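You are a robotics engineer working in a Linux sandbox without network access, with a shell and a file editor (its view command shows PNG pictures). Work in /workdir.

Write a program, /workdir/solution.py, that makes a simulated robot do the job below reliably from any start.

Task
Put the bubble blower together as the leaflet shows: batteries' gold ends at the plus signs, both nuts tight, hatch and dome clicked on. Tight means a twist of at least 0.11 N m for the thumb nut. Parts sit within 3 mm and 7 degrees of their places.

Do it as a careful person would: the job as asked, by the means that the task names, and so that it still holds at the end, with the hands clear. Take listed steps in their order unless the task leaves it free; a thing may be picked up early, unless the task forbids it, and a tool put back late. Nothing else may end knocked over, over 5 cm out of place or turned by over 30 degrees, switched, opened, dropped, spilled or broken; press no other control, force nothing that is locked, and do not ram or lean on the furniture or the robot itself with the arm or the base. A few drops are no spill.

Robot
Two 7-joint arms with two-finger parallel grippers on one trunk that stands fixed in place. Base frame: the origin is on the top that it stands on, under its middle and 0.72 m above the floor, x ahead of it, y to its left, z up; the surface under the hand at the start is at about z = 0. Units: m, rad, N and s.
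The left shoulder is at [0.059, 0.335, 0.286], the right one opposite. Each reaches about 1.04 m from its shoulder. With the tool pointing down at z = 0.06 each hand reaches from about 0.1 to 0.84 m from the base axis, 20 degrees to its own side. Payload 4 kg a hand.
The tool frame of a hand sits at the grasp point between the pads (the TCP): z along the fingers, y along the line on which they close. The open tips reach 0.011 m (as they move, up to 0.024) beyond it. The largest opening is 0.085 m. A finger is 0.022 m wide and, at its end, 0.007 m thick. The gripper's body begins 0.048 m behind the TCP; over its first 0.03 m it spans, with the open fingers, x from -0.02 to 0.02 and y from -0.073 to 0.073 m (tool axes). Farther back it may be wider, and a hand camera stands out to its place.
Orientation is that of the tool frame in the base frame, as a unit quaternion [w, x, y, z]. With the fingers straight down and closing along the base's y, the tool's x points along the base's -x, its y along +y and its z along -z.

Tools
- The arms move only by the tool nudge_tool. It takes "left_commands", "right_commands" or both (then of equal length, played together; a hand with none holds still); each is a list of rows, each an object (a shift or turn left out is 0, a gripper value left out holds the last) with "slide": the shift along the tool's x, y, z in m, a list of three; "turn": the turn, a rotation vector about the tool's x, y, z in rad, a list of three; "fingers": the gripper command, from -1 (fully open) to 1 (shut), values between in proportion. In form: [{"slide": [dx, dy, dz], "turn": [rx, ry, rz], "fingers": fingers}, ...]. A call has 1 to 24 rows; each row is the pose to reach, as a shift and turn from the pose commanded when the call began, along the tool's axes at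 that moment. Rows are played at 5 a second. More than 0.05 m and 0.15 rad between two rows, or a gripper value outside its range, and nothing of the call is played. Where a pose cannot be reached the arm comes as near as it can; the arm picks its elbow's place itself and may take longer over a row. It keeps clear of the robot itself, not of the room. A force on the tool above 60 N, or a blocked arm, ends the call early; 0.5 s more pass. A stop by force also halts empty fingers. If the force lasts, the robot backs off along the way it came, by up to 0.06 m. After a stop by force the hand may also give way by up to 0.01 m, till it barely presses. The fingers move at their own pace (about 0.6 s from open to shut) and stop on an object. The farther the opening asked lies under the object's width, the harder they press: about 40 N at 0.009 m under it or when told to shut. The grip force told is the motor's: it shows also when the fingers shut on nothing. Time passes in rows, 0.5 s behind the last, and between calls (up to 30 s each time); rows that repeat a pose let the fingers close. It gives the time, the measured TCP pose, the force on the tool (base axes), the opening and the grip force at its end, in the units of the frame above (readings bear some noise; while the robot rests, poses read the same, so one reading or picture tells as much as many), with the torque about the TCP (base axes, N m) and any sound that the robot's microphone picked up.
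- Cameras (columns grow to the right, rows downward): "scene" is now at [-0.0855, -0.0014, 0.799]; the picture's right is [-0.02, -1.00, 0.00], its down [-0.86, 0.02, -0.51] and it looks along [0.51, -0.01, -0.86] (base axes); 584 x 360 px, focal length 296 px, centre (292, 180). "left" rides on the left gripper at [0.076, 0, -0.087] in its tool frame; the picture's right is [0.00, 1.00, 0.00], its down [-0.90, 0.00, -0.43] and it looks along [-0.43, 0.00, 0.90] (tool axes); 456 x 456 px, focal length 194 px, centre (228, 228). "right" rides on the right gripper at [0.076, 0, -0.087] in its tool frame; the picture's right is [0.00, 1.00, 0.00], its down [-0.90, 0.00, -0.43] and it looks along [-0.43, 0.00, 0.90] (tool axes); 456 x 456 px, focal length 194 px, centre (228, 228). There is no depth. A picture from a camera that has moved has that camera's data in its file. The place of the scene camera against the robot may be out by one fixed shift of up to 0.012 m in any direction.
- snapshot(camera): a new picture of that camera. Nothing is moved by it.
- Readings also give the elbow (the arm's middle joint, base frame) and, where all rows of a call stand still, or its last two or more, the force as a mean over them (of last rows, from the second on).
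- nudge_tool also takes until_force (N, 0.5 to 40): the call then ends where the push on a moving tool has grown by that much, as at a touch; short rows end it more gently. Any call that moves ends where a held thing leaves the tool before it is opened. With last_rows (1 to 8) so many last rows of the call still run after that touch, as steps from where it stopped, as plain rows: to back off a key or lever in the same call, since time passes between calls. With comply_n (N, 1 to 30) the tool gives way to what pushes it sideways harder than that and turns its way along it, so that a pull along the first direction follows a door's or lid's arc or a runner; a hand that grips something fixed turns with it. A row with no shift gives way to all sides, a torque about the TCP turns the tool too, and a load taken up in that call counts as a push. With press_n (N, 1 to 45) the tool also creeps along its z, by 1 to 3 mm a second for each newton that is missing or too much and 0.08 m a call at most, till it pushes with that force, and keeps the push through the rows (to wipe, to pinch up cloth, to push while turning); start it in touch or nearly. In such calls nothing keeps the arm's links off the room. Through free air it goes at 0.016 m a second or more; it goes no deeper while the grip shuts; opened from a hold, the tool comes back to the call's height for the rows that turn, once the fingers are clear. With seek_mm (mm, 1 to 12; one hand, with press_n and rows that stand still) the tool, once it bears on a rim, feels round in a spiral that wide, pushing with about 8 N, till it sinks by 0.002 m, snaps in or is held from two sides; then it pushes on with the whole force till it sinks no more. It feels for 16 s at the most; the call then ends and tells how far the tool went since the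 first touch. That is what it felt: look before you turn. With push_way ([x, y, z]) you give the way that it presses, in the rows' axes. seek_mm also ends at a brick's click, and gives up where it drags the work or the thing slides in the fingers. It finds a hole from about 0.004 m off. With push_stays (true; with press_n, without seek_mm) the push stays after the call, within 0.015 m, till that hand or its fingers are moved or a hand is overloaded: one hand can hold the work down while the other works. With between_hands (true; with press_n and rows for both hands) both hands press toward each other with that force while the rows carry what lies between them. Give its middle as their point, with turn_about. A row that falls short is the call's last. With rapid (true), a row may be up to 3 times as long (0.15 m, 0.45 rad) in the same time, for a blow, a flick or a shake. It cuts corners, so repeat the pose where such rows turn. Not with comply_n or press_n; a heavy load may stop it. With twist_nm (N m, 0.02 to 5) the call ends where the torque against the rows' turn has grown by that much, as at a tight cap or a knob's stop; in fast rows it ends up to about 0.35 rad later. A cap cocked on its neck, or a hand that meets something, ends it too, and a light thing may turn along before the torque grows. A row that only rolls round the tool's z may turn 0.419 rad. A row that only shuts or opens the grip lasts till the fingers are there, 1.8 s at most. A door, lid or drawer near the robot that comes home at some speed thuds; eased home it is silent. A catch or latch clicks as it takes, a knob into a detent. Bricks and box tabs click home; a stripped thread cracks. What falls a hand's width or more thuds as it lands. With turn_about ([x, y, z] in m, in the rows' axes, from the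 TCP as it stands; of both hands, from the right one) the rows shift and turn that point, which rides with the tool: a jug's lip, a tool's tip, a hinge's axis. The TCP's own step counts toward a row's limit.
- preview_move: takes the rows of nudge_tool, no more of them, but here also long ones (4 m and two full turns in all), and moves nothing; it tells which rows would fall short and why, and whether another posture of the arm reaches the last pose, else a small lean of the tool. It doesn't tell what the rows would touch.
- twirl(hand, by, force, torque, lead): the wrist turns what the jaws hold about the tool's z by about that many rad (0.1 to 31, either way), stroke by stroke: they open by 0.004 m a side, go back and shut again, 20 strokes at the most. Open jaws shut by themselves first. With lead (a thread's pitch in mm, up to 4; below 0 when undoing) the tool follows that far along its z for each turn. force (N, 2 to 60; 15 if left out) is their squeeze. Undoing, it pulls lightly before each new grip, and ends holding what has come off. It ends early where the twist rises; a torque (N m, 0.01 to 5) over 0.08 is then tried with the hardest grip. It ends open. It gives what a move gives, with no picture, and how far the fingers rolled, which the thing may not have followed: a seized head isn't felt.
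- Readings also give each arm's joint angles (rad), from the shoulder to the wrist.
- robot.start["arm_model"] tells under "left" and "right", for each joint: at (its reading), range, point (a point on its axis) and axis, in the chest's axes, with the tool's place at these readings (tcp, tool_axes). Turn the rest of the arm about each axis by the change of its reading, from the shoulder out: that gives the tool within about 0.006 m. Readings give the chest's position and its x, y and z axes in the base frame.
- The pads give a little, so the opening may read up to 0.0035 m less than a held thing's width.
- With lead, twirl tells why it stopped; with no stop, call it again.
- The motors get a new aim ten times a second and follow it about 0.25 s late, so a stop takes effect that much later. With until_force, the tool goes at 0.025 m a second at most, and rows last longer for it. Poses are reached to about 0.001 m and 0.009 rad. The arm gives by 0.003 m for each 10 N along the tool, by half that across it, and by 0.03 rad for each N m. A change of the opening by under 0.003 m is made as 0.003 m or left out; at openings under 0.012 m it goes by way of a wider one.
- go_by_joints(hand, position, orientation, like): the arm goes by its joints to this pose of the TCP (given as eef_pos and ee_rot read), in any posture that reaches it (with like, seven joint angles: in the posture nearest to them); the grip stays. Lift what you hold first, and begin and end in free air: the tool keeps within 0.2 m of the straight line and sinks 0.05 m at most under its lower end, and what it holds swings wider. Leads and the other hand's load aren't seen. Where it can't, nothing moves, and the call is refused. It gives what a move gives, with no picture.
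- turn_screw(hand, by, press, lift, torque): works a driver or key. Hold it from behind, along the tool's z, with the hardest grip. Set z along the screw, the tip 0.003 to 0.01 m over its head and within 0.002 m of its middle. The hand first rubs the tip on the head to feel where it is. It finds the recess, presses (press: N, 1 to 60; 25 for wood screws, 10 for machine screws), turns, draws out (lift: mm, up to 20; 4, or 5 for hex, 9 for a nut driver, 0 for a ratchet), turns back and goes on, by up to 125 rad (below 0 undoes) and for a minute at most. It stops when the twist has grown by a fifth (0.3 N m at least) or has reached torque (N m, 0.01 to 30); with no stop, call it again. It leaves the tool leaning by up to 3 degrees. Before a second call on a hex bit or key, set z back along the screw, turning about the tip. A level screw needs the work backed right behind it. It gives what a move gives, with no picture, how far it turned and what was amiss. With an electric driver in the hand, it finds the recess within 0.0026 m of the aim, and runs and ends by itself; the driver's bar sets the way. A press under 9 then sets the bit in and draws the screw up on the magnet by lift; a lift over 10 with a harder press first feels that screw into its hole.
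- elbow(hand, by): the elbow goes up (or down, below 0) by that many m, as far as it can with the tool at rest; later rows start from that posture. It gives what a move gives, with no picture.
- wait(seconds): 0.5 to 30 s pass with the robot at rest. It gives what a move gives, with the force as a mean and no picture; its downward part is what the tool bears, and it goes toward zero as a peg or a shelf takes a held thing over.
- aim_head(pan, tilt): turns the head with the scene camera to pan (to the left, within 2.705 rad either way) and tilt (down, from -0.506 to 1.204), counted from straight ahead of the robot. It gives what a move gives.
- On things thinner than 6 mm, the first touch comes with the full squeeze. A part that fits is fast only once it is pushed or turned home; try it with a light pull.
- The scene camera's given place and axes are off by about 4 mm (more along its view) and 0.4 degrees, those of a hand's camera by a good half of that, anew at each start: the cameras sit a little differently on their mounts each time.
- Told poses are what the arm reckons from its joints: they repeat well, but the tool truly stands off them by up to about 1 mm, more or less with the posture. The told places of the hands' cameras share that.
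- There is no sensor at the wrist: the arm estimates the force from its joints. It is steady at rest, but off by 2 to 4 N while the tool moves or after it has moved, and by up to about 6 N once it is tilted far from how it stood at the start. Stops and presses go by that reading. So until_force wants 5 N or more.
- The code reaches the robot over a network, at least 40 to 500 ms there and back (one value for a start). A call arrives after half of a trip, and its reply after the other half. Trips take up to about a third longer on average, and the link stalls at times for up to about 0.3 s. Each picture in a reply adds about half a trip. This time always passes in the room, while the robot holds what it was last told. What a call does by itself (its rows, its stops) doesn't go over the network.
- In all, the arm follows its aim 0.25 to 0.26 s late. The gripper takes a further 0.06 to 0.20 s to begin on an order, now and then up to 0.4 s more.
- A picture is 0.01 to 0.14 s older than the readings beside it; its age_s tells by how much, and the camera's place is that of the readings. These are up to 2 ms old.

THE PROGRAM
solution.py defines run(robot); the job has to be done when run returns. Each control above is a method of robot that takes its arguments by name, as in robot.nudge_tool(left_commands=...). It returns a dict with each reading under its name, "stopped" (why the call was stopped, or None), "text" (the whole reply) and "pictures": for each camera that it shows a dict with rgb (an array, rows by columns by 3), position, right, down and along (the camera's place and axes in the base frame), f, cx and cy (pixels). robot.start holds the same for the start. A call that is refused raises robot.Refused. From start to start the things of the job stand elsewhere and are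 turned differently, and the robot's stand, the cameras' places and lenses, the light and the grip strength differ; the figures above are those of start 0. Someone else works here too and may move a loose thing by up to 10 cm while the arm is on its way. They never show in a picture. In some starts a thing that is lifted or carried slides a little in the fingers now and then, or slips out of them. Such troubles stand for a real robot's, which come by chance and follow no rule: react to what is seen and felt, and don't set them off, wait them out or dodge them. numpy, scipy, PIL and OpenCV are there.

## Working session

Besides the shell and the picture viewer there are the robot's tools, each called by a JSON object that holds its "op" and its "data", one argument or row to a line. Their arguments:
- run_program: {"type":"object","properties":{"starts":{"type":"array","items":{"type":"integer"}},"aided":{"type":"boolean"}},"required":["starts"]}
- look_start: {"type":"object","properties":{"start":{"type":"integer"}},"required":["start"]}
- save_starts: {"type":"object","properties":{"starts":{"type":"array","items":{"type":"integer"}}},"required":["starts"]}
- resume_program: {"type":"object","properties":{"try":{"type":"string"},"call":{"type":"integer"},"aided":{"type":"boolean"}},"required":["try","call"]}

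Start 0 reads:
t: 0.0
left_eef_pos: [0.4751, 0.2638, 0.2488]
left_ee_rot: [0.0, 0.0, 1.0, 0.0]
left_contact_force: [0.0, 0.0, 0.0]
left_moment: [0.0, 0.0, 0.0]
left_width: 0.0851
left_grasp_force: 0.0
left_joint angles: [-0.236, 0.374, -0.543, 1.651, 0.206, 1.173, 2.786]
left_elbow: [0.2052, 0.3711, 0.6789]
right_eef_pos: [0.4484, -0.1017, 0.2664]
right_ee_rot: [0.0, 0.001, 1.0, 0.0]
right_contact_force: [0.0, 0.0, 0.0]
right_moment: [0.0, 0.0, 0.0]
right_width: 0.0851
right_grasp_force: 0.1
right_joint angles: [0.173, 0.426, -0.531, 1.513, 0.222, 1.262, 2.409]
right_elbow: [0.2301, -0.3069, 0.6699]
chest position: [0.0002, -0.0, 0.2858]
chest axes: [[1.0, -0.0002, 0.0], [0.0002, 1.0, 0.0], [0.0, 0.0, 1.0]]
head pan, tilt: [-0.019, 1.031]
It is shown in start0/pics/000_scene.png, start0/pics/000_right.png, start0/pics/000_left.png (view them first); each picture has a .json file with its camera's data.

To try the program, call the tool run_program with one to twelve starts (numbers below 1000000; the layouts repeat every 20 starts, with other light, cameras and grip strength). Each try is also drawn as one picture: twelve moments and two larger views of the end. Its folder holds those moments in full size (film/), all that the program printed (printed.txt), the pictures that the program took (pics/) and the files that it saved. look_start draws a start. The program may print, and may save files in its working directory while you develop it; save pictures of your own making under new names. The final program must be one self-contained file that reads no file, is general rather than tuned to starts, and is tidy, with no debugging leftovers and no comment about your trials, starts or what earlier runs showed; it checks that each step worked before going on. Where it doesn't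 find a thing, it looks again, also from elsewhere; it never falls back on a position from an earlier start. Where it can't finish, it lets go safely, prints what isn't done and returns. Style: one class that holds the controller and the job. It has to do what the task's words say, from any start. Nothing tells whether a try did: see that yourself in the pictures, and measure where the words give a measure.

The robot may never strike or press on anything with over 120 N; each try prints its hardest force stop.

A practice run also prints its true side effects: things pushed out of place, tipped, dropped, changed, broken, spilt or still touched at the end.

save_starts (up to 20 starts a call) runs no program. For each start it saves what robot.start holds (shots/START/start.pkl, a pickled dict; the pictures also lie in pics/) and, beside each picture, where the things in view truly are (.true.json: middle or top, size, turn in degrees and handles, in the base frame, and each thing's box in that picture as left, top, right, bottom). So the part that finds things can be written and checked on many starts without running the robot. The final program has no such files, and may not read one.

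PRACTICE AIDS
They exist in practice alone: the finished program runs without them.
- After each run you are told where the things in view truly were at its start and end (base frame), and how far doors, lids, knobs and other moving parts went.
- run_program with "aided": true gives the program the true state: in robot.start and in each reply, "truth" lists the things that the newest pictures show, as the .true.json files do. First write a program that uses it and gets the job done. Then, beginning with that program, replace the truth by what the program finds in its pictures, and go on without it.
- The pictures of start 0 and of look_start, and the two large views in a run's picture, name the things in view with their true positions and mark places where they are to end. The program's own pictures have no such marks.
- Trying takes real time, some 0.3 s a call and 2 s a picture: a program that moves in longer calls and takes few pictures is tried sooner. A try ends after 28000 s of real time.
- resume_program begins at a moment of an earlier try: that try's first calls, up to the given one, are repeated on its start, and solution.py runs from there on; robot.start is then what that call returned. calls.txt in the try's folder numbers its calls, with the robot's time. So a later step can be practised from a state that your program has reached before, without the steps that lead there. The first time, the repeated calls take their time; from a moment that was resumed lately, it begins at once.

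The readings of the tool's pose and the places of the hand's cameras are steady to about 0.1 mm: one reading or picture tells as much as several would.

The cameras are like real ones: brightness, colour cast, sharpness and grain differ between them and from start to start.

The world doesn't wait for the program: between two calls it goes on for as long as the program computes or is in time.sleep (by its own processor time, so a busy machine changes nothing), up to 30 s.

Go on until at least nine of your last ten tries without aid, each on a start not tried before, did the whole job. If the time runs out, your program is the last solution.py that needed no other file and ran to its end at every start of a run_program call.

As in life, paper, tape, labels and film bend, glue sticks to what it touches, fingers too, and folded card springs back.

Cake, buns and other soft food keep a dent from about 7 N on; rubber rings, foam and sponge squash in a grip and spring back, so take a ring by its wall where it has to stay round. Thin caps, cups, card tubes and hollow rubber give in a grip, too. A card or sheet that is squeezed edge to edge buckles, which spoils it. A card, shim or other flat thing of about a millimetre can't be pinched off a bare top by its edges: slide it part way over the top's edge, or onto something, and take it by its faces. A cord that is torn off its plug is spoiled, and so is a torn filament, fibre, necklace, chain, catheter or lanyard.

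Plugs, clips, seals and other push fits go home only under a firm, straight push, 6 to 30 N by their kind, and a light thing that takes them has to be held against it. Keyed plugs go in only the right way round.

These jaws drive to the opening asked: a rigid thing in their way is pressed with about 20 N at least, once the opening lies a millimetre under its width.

```bash
cd /workdir; ls -laR . | head -50; cat start0/pics/*.json; nproc; free -g; python3 -c "import numpy, scipy, cv2; print(numpy.__version__, scipy.__version__, cv2.__version__)"
```

```text
.:
total 16
drwxr-xr-x  4 agent agent 4096 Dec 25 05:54 .
drwxr-xr-x 22 root  root  4096 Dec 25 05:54 ..
drwxr-xr-x  2 agent agent 4096 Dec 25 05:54 pics
drwxr-xr-x  3 agent agent 4096 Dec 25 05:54 start0

./pics:
total 8
drwxr-xr-x 2 agent agent 4096 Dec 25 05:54 .
drwxr-xr-x 4 agent agent 4096 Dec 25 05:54 ..

./start0:
total 12
drwxr-xr-x 3 agent agent 4096 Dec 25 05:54 .
drwxr-xr-x 4 agent agent 4096 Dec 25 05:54 ..
drwxr-xr-x 2 agent agent 4096 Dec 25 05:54 pics

./start0/pics:
total 908
drwxr-xr-x 2 agent agent   4096 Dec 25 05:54 .
drwxr-xr-x 3 agent agent   4096 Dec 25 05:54 ..
-rw-r--r-- 1 agent agent    194 Jan  1  1970 000_left.json
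-rw-r--r-- 1 agent agent 299863 Jan  1  1970 000_left.png
-rw-r--r-- 1 agent agent    197 Jan  1  1970 000_right.json
-rw-r--r-- 1 agent agent 280151 Jan  1  1970 000_right.png
-rw-r--r-- 1 agent agent    196 Jan  1  1970 000_scene.json
-rw-r--r-- 1 agent agent 321608 Jan  1  1970 000_scene.png
{"position": [0.3988, 0.2639, 0.3354], "right": [0.0004, 1.0, -0.0], "down": [0.9019, -0.0003, 0.4319], "along": [0.4319, -0.0002, -0.9019], "f": 194.0, "cx": 228.0, "cy": 228.0, "age_s": 0.087}{"position": [0.3738, -0.1013, 0.3537], "right": [0.0012, 1.0, -0.0006], "down": [0.9022, -0.0009, 0.4313], "along": [0.4313, -0.0011, -0.9022], "f": 194.0, "cx": 228.0, "cy": 228.0, "age_s": 0.09}{"position": [-0.0855, -0.0014, 0.799], "right": [-0.0194, -0.9998, 0.0], "down": [-0.8581, 0.0167, -0.5132], "along": [0.5131, -0.01, -0.8583], "f": 296.3, "cx": 292.0, "cy": 180.0, "age_s": 0.1}2
               total        used        free      shared  buff/cache   available
Mem:               3           0           3           0           0           3
Swap:              0           0           0
2.3.5 1.16.1 4.12.0
```

View /workdir/start0/pics/000_scene.png

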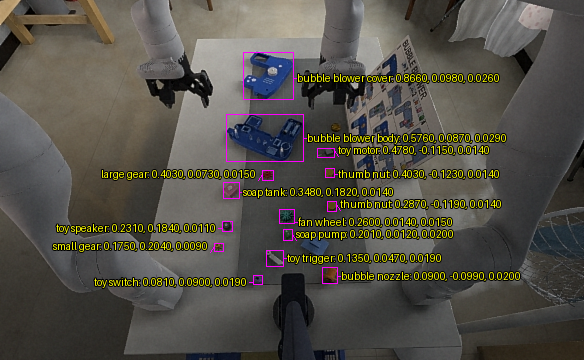

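View /workdir/start0/pics/000_right.png

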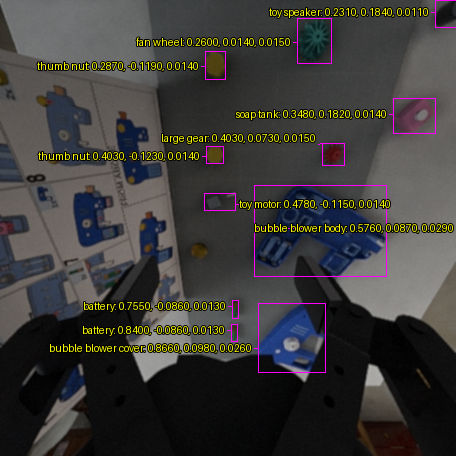

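View /workdir/start0/pics/000_left.png

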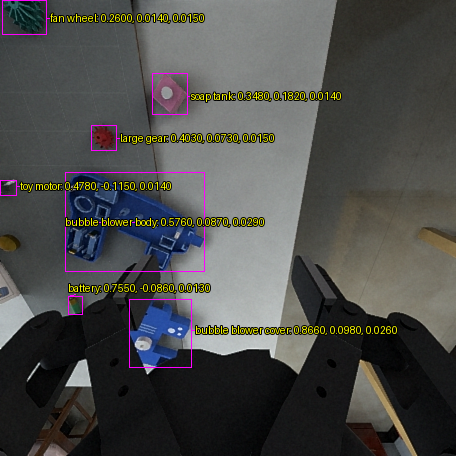

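{"op": "save_starts", "data": {
  "starts": [0,1,2,3,4,5,6,7,8,9,10,11,12,13,14,15,16,17,18,19]
}}

```text
shots/0: start.pkl, pics/000_scene.true.json, pics/000_right.true.json, pics/000_left.true.json
shots/1: start.pkl, pics/000_scene.true.json, pics/000_right.true.json, pics/000_left.true.json
shots/2: start.pkl, pics/000_scene.true.json, pics/000_right.true.json, pics/000_left.true.json
shots/3: start.pkl, pics/000_scene.true.json, pics/000_right.true.json, pics/000_left.true.json
shots/4: start.pkl, pics/000_scene.true.json, pics/000_right.true.json, pics/000_left.true.json
shots/5: start.pkl, pics/000_scene.true.json, pics/000_right.true.json, pics/000_left.true.json
shots/6: start.pkl, pics/000_scene.true.json, pics/000_right.true.json, pics/000_left.true.json
shots/7: start.pkl, pics/000_scene.true.json, pics/000_right.true.json, pics/000_left.true.json
shots/8: start.pkl, pics/000_scene.true.json, pics/000_right.true.json, pics/000_left.true.json
shots/9: start.pkl, pics/000_scene.true.json, pics/000_right.true.json, pics/000_left.true.json
shots/10: start.pkl, pics/000_scene.true.json, pics/000_right.true.json, pics/000_left.true.json
shots/11: start.pkl, pics/000_scene.true.json, pics/000_right.true.json, pics/000_left.true.json
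shots/12: start.pkl, pics/000_scene.true.json, pics/000_right.true.json, pics/000_left.true.json
shots/13: start.pkl, pics/000_scene.true.json, pics/000_right.true.json, pics/000_left.true.json
shots/14: start.pkl, pics/000_scene.true.json, pics/000_right.true.json, pics/000_left.true.json
shots/15: start.pkl, pics/000_scene.true.json, pics/000_right.true.json, pics/000_left.true.json
shots/16: start.pkl, pics/000_scene.true.json, pics/000_right.true.json, pics/000_left.true.json
shots/17: start.pkl, pics/000_scene.true.json, pics/000_right.true.json, pics/000_left.true.json
shots/18: start.pkl, pics/000_scene.true.json, pics/000_right.true.json, pics/000_left.true.json
shots/19: start.pkl, pics/000_scene.true.json, pics/000_right.true.json, pics/000_left.true.json
```

```bash
cd /workdir; ls -R shots/0; cat shots/0/pics/000_scene.true.json; echo; cat shots/0/pics/000_right.true.json; echo; python3 -c "
import pickle
d=pickle.load(open('shots/0/start.pkl','rb'))
for k,v in d.items():
    if k=='pictures':
        for c,p in v.items():
            print(c,{a:(b if a!='rgb' else b.shape) for a,b in p.items()})
    else: print(k,repr(v))
"
```

```text
shots/0:
pics
start.pkl

shots/0/pics:
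000_left.json
000_left.png
000_left.true.json
000_right.json
000_right.png
000_right.true.json
000_scene.json
000_scene.png
000_scene.true.json
{"time_s": 0.0, "things": [{"name": "bubble blower body", "centre": [0.576, 0.087, 0.029], "size": [0.242, 0.174, 0.046], "yaw": 63.0, "tilt": 0, "foot_top_z": [0.006, 0.052], "box": [226, 114, 303, 161]}, {"name": "toy motor", "centre": [0.478, -0.115, 0.014], "size": [0.055, 0.02, 0.016], "yaw": 110.0, "tilt": 0, "foot_top_z": [0.006, 0.022], "box": [317, 148, 334, 157]}, {"name": "soap pump", "centre": [0.201, 0.012, 0.02], "size": [0.02, 0.016, 0.027], "yaw": -149.0, "tilt": 0, "foot_top_z": [0.006, 0.033], "box": [283, 229, 292, 240]}, {"name": "toy speaker", "centre": [0.231, 0.184, 0.011], "size": [0.024, 0.024, 0.021], "yaw": 149.0, "tilt": 0, "foot_top_z": [0.0, 0.021], "box": [222, 221, 232, 231]}, {"name": "soap tank", "centre": [0.348, 0.182, 0.014], "size": [0.032, 0.034, 0.027], "yaw": -130.0, "tilt": 0, "foot_top_z": [0.0, 0.027], "box": [223, 182, 239, 198]}, {"name": "toy trigger", "centre": [0.135, 0.047, 0.019], "size": [0.013, 0.052, 0.025], "yaw": -38.0, "tilt": 0, "foot_top_z": [0.006, 0.031], "box": [266, 250, 283, 266]}, {"name": "large gear", "centre": [0.403, 0.073, 0.015], "size": [0.034, 0.034, 0.017], "yaw": 32.0, "tilt": 0, "foot_top_z": [0.006, 0.023], "box": [262, 170, 273, 180]}, {"name": "small gear", "centre": [0.175, 0.204, 0.009], "size": [0.023, 0.023, 0.017], "yaw": 33.0, "tilt": 0, "foot_top_z": [0.0, 0.017], "box": [214, 243, 223, 251]}, {"name": "bubble blower cover", "centre": [0.866, 0.098, 0.026], "size": [0.221, 0.174, 0.04], "yaw": 153.0, "tilt": 0, "foot_top_z": [0.006, 0.046], "box": [243, 52, 293, 99]}, {"name": "fan wheel", "centre": [0.26, 0.014, 0.015], "size": [0.044, 0.044, 0.017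], "yaw": 17.0, "tilt": 0, "foot_top_z": [0.006, 0.023], "box": [279, 209, 294, 223]}, {"name": "bubble nozzle", "centre": [0.09, -0.099, 0.02], "size": [0.028, 0.036, 0.028], "yaw": -24.0, "tilt": 0, "foot_top_z": [0.006, 0.034], "box": [322, 267, 337, 283]}, {"name": "battery", "centre": [0.84, -0.086, 0.013], "size": [0.05, 0.014, 0.014], "yaw": 180.0, "tilt": 9, "foot_top_z": [0.005, 0.021]}, {"name": "toy switch", "centre": [0.081, 0.09, 0.019], "size": [0.012, 0.02, 0.025], "yaw": 156.0, "tilt": 0, "foot_top_z": [0.006, 0.031], "box": [253, 275, 262, 284]}, {"name": "battery", "centre": [0.755, -0.086, 0.013], "size": [0.05, 0.014, 0.014], "yaw": 180.0, "tilt": 9, "foot_top_z": [0.005, 0.021]}, {"name": "thumb nut", "centre": [0.403, -0.123, 0.014], "size": [0.027, 0.027, 0.015], "yaw": -29.0, "tilt": 0, "foot_top_z": [0.006, 0.021], "box": [325, 168, 334, 177]}, {"name": "thumb nut", "centre": [0.287, -0.119, 0.014], "size": [0.027, 0.027, 0.015], "yaw": -48.0, "tilt": 0, "foot_top_z": [0.006, 0.021], "box": [327, 201, 336, 211]}]}
{"time_s": 0.0, "things": [{"name": "bubble blower body", "centre": [0.576, 0.087, 0.029], "size": [0.242, 0.174, 0.046], "yaw": 63.0, "tilt": 0, "foot_top_z": [0.006, 0.052], "box": [254, 185, 386, 276]}, {"name": "toy motor", "centre": [0.478, -0.115, 0.014], "size": [0.055, 0.02, 0.016], "yaw": 110.0, "tilt": 0, "foot_top_z": [0.006, 0.022], "box": [204, 193, 235, 210]}, {"name": "soap pump", "centre": [0.201, 0.012, 0.02], "size": [0.02, 0.016, 0.027], "yaw": -149.0, "tilt": 0, "foot_top_z": [0.006, 0.033]}, {"name": "toy speaker", "centre": [0.231, 0.184, 0.011], "size": [0.024, 0.024, 0.021], "yaw": 149.0, "tilt": 0, "foot_top_z": [0.0, 0.021], "box": [435, 0, 456, 27]}, {"name": "soap tank", "centre": [0.348, 0.182, 0.014], "size":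 [0.032, 0.034, 0.027], "yaw": -130.0, "tilt": 0, "foot_top_z": [0.0, 0.027], "box": [393, 98, 435, 133]}, {"name": "toy trigger", "centre": [0.135, 0.047, 0.019], "size": [0.013, 0.052, 0.025], "yaw": -38.0, "tilt": 0, "foot_top_z": [0.006, 0.031]}, {"name": "large gear", "centre": [0.403, 0.073, 0.015], "size": [0.034, 0.034, 0.017], "yaw": 32.0, "tilt": 0, "foot_top_z": [0.006, 0.023], "box": [322, 143, 344, 165]}, {"name": "small gear", "centre": [0.175, 0.204, 0.009], "size": [0.023, 0.023, 0.017], "yaw": 33.0, "tilt": 0, "foot_top_z": [0.0, 0.017]}, {"name": "bubble blower cover", "centre": [0.866, 0.098, 0.026], "size": [0.221, 0.174, 0.04], "yaw": 153.0, "tilt": 0, "foot_top_z": [0.006, 0.046], "box": [258, 303, 325, 372]}, {"name": "fan wheel", "centre": [0.26, 0.014, 0.015], "size": [0.044, 0.044, 0.017], "yaw": 17.0, "tilt": 0, "foot_top_z": [0.006, 0.023], "box": [297, 18, 331, 63]}, {"name": "bubble nozzle", "centre": [0.09, -0.099, 0.02], "size": [0.028, 0.036, 0.028], "yaw": -24.0, "tilt": 0, "foot_top_z": [0.006, 0.034]}, {"name": "battery", "centre": [0.84, -0.086, 0.013], "size": [0.05, 0.014, 0.014], "yaw": 180.0, "tilt": 9, "foot_top_z": [0.005, 0.021], "box": [231, 324, 237, 341]}, {"name": "toy switch", "centre": [0.081, 0.09, 0.019], "size": [0.012, 0.02, 0.025], "yaw": 156.0, "tilt": 0, "foot_top_z": [0.006, 0.031]}, {"name": "battery", "centre": [0.755, -0.086, 0.013], "size": [0.05, 0.014, 0.014], "yaw": 180.0, "tilt": 9, "foot_top_z": [0.005, 0.021], "box": [232, 300, 238, 318]}, {"name": "thumb nut", "centre": [0.403, -0.123, 0.014], "size": [0.027, 0.027, 0.015], "yaw": -29.0, "tilt": 0, "foot_top_z": [0.006, 0.021], "box": [206, 146, 223, 163]}, {"name": "thumb nut", "centre": [0.287, -0.119, 0.014], "size": [0.027, 0.027, 0.015], "yaw": -48.0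, "tilt": 0, "foot_top_z": [0.006, 0.021], "box": [205, 51, 225, 79]}]}
stopped None
text 't: 0.0\nleft_eef_pos: [0.4751, 0.2638, 0.2488]\nleft_ee_rot: [0.0, 0.0, 1.0, 0.0]\nleft_contact_force: [0.0, 0.0, 0.0]\nleft_moment: [0.0, 0.0, 0.0]\nleft_width: 0.0851\nleft_grasp_force: 0.0\nleft_joint angles: [-0.236, 0.374, -0.543, 1.651, 0.206, 1.173, 2.786]\nleft_elbow: [0.2052, 0.3711, 0.6789]\nright_eef_pos: [0.4484, -0.1017, 0.2664]\nright_ee_rot: [0.0, 0.001, 1.0, 0.0]\nright_contact_force: [0.0, 0.0, 0.0]\nright_moment: [0.0, 0.0, 0.0]\nright_width: 0.0851\nright_grasp_force: 0.1\nright_joint angles: [0.173, 0.426, -0.531, 1.513, 0.222, 1.262, 2.409]\nright_elbow: [0.2301, -0.3069, 0.6699]\nchest position: [0.0002, -0.0, 0.2858]\nchest axes: [[1.0, -0.0002, 0.0], [0.0002, 1.0, 0.0], [0.0, 0.0, 1.0]]\nhead pan, tilt: [-0.019, 1.031]'
t 0.0
left_eef_pos [0.4751, 0.2638, 0.2488]
left_ee_rot [0.0, 0.0, 1.0, 0.0]
left_contact_force [0.0, 0.0, 0.0]
left_moment [0.0, 0.0, 0.0]
left_width 0.0851
left_grasp_force 0.0
left_joint angles [-0.236, 0.374, -0.543, 1.651, 0.206, 1.173, 2.786]
left_elbow [0.2052, 0.3711, 0.6789]
right_eef_pos [0.4484, -0.1017, 0.2664]
right_ee_rot [0.0, 0.001, 1.0, 0.0]
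right_contact_force [0.0, 0.0, 0.0]
right_moment [0.0, 0.0, 0.0]
right_width 0.0851
right_grasp_force 0.1
right_joint angles [0.173, 0.426, -0.531, 1.513, 0.222, 1.262, 2.409]
right_elbow [0.2301, -0.3069, 0.6699]
chest position [0.0002, -0.0, 0.2858]
chest axes [[1.0, -0.0002, 0.0], [0.0002, 1.0, 0.0], [0.0, 0.0, 1.0]]
head pan, tilt [-0.019, 1.031]
scene {'position': array([-0.0855, -0.0014,  0.799 ]), 'right': array([-0.0194, -0.9998,  0.    ]), 'down': array([-0.8581,  0.0167, -0.5132]), 'along': array([ 0.5131, -0.01  , -0.8583]), 'f': 296.3, 'cx': 292.0, 'cy': 180.0, 'age_s': 0.1, 'rgb': (360, 584, 3)}
right {'position': array([ 0.3738, -0.1013,  0.3537]), 'right': array([ 1.2e-03,  1.0e+00, -6.0e-04]), 'down': array([ 9.022e-01, -9.000e-04,  4.313e-01]), 'along': array([ 0.4313, -0.0011, -0.9022]), 'f': 194.0, 'cx': 228.0, 'cy': 228.0, 'age_s': 0.09, 'rgb': (456, 456, 3)}
left {'position': array([0.3988, 0.2639, 0.3354]), 'right': array([ 4.e-04,  1.e+00, -0.e+00]), 'down': array([ 9.019e-01, -3.000e-04,  4.319e-01]), 'along': array([ 4.319e-01, -2.000e-04, -9.019e-01]), 'f': 194.0, 'cx': 228.0, 'cy': 228.0, 'age_s': 0.087, 'rgb': (456, 456, 3)}
arm_model {'left': {'at': [-0.23544, 0.37385, -0.54227, 1.65126, 0.20665, 1.17338, 2.78485], 'range': [[-3.05433, 3.05433], [-2.19911, 2.19911], [-3.05433, 3.05433], [0.03491, 2.53073], [-3.05433, 3.05433], [-2.04204, 2.04204], [-3.05433, 3.05433]], 'point': [[0.06, 0.33, -0.1283], [0.0587, 0.3352, 0.0], [0.132, 0.3593, 0.1959], [0.205, 0.3712, 0.3929], [0.3834, 0.2982, 0.3136], [0.4749, 0.2639, 0.2726], [0.475, 0.2639, 0.1052]], 'axis': [[0.0, 0.0, -1.0], [-0.2333, 0.9724, 0.0], [0.3551, 0.0852, 0.931], [0.2674, 0.945, -0.1884], [0.8643, -0.3216, -0.3866], [0.3491, 0.9371, 0.0008], [0.0007, 0.0006, -1.0]], 'slides': [False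, False, False, False, False, False, False], 'tcp': [0.4751, 0.264, -0.0369], 'tool_axes': [[-1.0, -0.0001, -0.0007], [-0.0001, 1.0, 0.0006], [0.0007, 0.0006, -1.0]]}, 'right': {'at': [0.17209, 0.42656, -0.5311, 1.51372, 0.22166, 1.26187, 2.40908], 'range': [[-3.05433, 3.05433], [-2.19911, 2.19911], [-3.05433, 3.05433], [0.03491, 2.53073], [-3.05433, 3.05433], [-2.04204, 2.04204], [-3.05433, 3.05433]], 'point': [[0.06, -0.33, -0.1283], [0.0609, -0.3353, 0.0], [0.1478, -0.3267, 0.1916], [0.2297, -0.3069, 0.3844], [0.3736, -0.1693, 0.3224], [0.4485, -0.1018, 0.2901], [0.4484, -0.1017, 0.1227]], 'axis': [[0.0, 0.0, 1.0], [-0.1712, 0.9852, 0.0], [-0.4076, -0.0708, -0.9104], [-0.6019, 0.7706, 0.2095], [-0.7088, -0.6364, 0.3043], [-0.668, 0.7441, 0.0001], [0.0002, 0.0001, 1.0]], 'slides': [False, False, False, False, False, False, False], 'tcp': [0.4484, -0.1017, -0.0194], 'tool_axes': [[-1.0, 0.0009, 0.0002], [0.0009, 1.0, -0.0001], [-0.0002, -0.0001, -1.0]]}}
```

```bash
cd /workdir; python3 -c "
import pickle, numpy as np, cv2
ims=[]
for s in range(20):
    d=pickle.load(open(f'shots/{s}/start.pkl','rb'))
    ims.append(d['pictures']['scene']['rgb'][:,:,::-1])
for k in range(2):
    rows=[np.hstack(ims[k*10+i*3:k*10+i*3+3]) for i in range(3)]
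    cv2.imwrite(f'pics/sc{k}.png',np.vstack(rows))
cv2.imwrite('pics/sc0big.png',cv2.resize(ims[0][20:320,170:470],None,fx=4,fy=4,interpolation=cv2.INTER_CUBIC))
"
python3 -c "
import json
for s in range(20):
    d={}
    for c in ['scene','left','right']:
        for i,t in enumerate(json.load(open(f'/workdir/shots/{s}/pics/000_{c}.true.json'))['things']):
            d[(t['name'],tuple(t['centre']))]=t
    print(s,len(d))
    if s<4:
      for k,t in d.items(): print('   ',t['name'],t['centre'],t['size'],t['yaw'],t['tilt'],{a:b for a,b in t.items() if a not in ('name','centre','size','yaw','tilt','box','foot_top_z')})
"
```

```text
0 16
    bubble blower body [0.576, 0.087, 0.029] [0.242, 0.174, 0.046] 63.0 0 {}
    toy motor [0.478, -0.115, 0.014] [0.055, 0.02, 0.016] 110.0 0 {}
    soap pump [0.201, 0.012, 0.02] [0.02, 0.016, 0.027] -149.0 0 {}
    toy speaker [0.231, 0.184, 0.011] [0.024, 0.024, 0.021] 149.0 0 {}
    soap tank [0.348, 0.182, 0.014] [0.032, 0.034, 0.027] -130.0 0 {}
    toy trigger [0.135, 0.047, 0.019] [0.013, 0.052, 0.025] -38.0 0 {}
    large gear [0.403, 0.073, 0.015] [0.034, 0.034, 0.017] 32.0 0 {}
    small gear [0.175, 0.204, 0.009] [0.023, 0.023, 0.017] 33.0 0 {}
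    bubble blower cover [0.866, 0.098, 0.026] [0.221, 0.174, 0.04] 153.0 0 {}
    fan wheel [0.26, 0.014, 0.015] [0.044, 0.044, 0.017] 17.0 0 {}
    bubble nozzle [0.09, -0.099, 0.02] [0.028, 0.036, 0.028] -24.0 0 {}
    battery [0.84, -0.086, 0.013] [0.05, 0.014, 0.014] 180.0 9 {}
    toy switch [0.081, 0.09, 0.019] [0.012, 0.02, 0.025] 156.0 0 {}
    battery [0.755, -0.086, 0.013] [0.05, 0.014, 0.014] 180.0 9 {}
    thumb nut [0.403, -0.123, 0.014] [0.027, 0.027, 0.015] -29.0 0 {}
    thumb nut [0.287, -0.119, 0.014] [0.027, 0.027, 0.015] -48.0 0 {}
1 16
    bubble blower body [0.512, 0.046, 0.029] [0.242, 0.174, 0.046] -180.0 0 {}
    toy motor [0.314, -0.151, 0.014] [0.055, 0.02, 0.016] 30.0 0 {}
    soap pump [0.196, 0.07, 0.02] [0.02, 0.016, 0.027] -14.0 0 {}
    toy speaker [0.26, 0.02, 0.017] [0.024, 0.024, 0.021] 80.0 0 {}
    soap tank [0.304, 0.016, 0.02] [0.032, 0.034, 0.027] 92.0 0 {}
    toy trigger [0.114, 0.208, 0.013] [0.013, 0.052, 0.025] -178.0 0 {}
    large gear [0.34, 0.197, 0.009] [0.034, 0.034, 0.017] -169.0 0 {}
    small gear [0.172, 0.192, 0.009] [0.023, 0.023, 0.017] -41.0 0 {}
    bubble blower cover [0.837, 0.1, 0.026] [0.221, 0.174, 0.04] -147.0 0 {}
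    fan wheel [0.25, 0.198, 0.009] [0.044, 0.044, 0.017] 175.0 0 {}
    bubble nozzle [0.217, -0.126, 0.02] [0.028, 0.036, 0.028] -170.0 0 {}
    battery [0.84, -0.086, 0.013] [0.05, 0.014, 0.014] -180.0 9 {}
    toy switch [0.128, 0.058, 0.019] [0.012, 0.02, 0.025] -89.0 0 {}
    battery [0.755, -0.086, 0.013] [0.05, 0.014, 0.014] -180.0 9 {}
    thumb nut [0.321, -0.075, 0.014] [0.027, 0.027, 0.015] 4.0 0 {}
    thumb nut [0.247, -0.183, 0.014] [0.027, 0.027, 0.015] 177.0 0 {}
2 16
    bubble blower body [0.512, 0.046, 0.029] [0.242, 0.174, 0.046] 180.0 0 {}
    toy motor [0.32, -0.06, 0.014] [0.055, 0.02, 0.016] 47.0 0 {}
    soap pump [0.195, 0.007, 0.02] [0.02, 0.016, 0.027] -4.0 0 {}
    toy speaker [0.247, 0.052, 0.017] [0.024, 0.024, 0.021] -11.0 0 {}
    soap tank [0.324, 0.178, 0.014] [0.032, 0.034, 0.027] -67.0 0 {}
    toy trigger [0.111, 0.12, 0.019] [0.013, 0.052, 0.025] -61.0 0 {}
    large gear [0.243, 0.123, 0.015] [0.034, 0.034, 0.017] -132.0 0 {}
    small gear [0.238, 0.203, 0.009] [0.023, 0.023, 0.017] 41.0 0 {}
    bubble blower cover [0.81, 0.078, 0.026] [0.221, 0.174, 0.04] -88.0 0 {}
    fan wheel [0.346, 0.029, 0.015] [0.044, 0.044, 0.017] -122.0 0 {}
    bubble nozzle [0.243, -0.107, 0.02] [0.028, 0.036, 0.028] -176.0 0 {}
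    battery [0.84, -0.086, 0.013] [0.05, 0.014, 0.014] 180.0 9 {}
    toy switch [0.12, 0.045, 0.019] [0.012, 0.02, 0.025] 147.0 0 {}
    battery [0.755, -0.086, 0.013] [0.05, 0.014, 0.014] 180.0 9 {}
    thumb nut [0.37, -0.123, 0.014] [0.027, 0.027, 0.015] 33.0 0 {}
    thumb nut [0.267, -0.182, 0.014] [0.027, 0.027, 0.015] 170.0 0 {}
3 16
    bubble blower body [0.547, 0.102, 0.029] [0.242, 0.174, 0.046] 97.0 0 {}
    toy motor [0.497, -0.084, 0.014] [0.055, 0.02, 0.016] 100.0 0 {}
    soap pump [0.2, 0.187, 0.014] [0.02, 0.016, 0.027] 166.0 0 {}
    toy speaker [0.278, 0.143, 0.017] [0.024, 0.024, 0.021] -49.0 0 {}
    soap tank [0.175, 0.062, 0.02] [0.032, 0.034, 0.027] -63.0 0 {}
    toy trigger [0.09, 0.044, 0.019] [0.013, 0.052, 0.025] 34.0 0 {}
    large gear [0.411, 0.094, 0.015] [0.034, 0.034, 0.017] -103.0 0 {}
    small gear [0.303, 0.046, 0.015] [0.023, 0.023, 0.017] 152.0 0 {}
    bubble blower cover [0.849, 0.134, 0.026] [0.221, 0.174, 0.04] 138.0 0 {}
    fan wheel [0.244, 0.04, 0.015] [0.044, 0.044, 0.017] 26.0 0 {}
    bubble nozzle [0.246, -0.032, 0.02] [0.028, 0.036, 0.028] -170.0 0 {}
    battery [0.84, -0.086, 0.013] [0.05, 0.014, 0.014] -180.0 9 {}
    toy switch [0.121, 0.214, 0.013] [0.012, 0.02, 0.025] 24.0 0 {}
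    battery [0.755, -0.086, 0.013] [0.05, 0.014, 0.014] -180.0 9 {}
    thumb nut [0.374, -0.104, 0.014] [0.027, 0.027, 0.015] 126.0 0 {}
    thumb nut [0.223, -0.094, 0.014] [0.027, 0.027, 0.015] -109.0 0 {}
4 16
5 16
6 16
7 16
8 16
9 16
10 16
11 16
12 16
13 16
14 16
15 16
16 16
17 16
18 16
19 16
```

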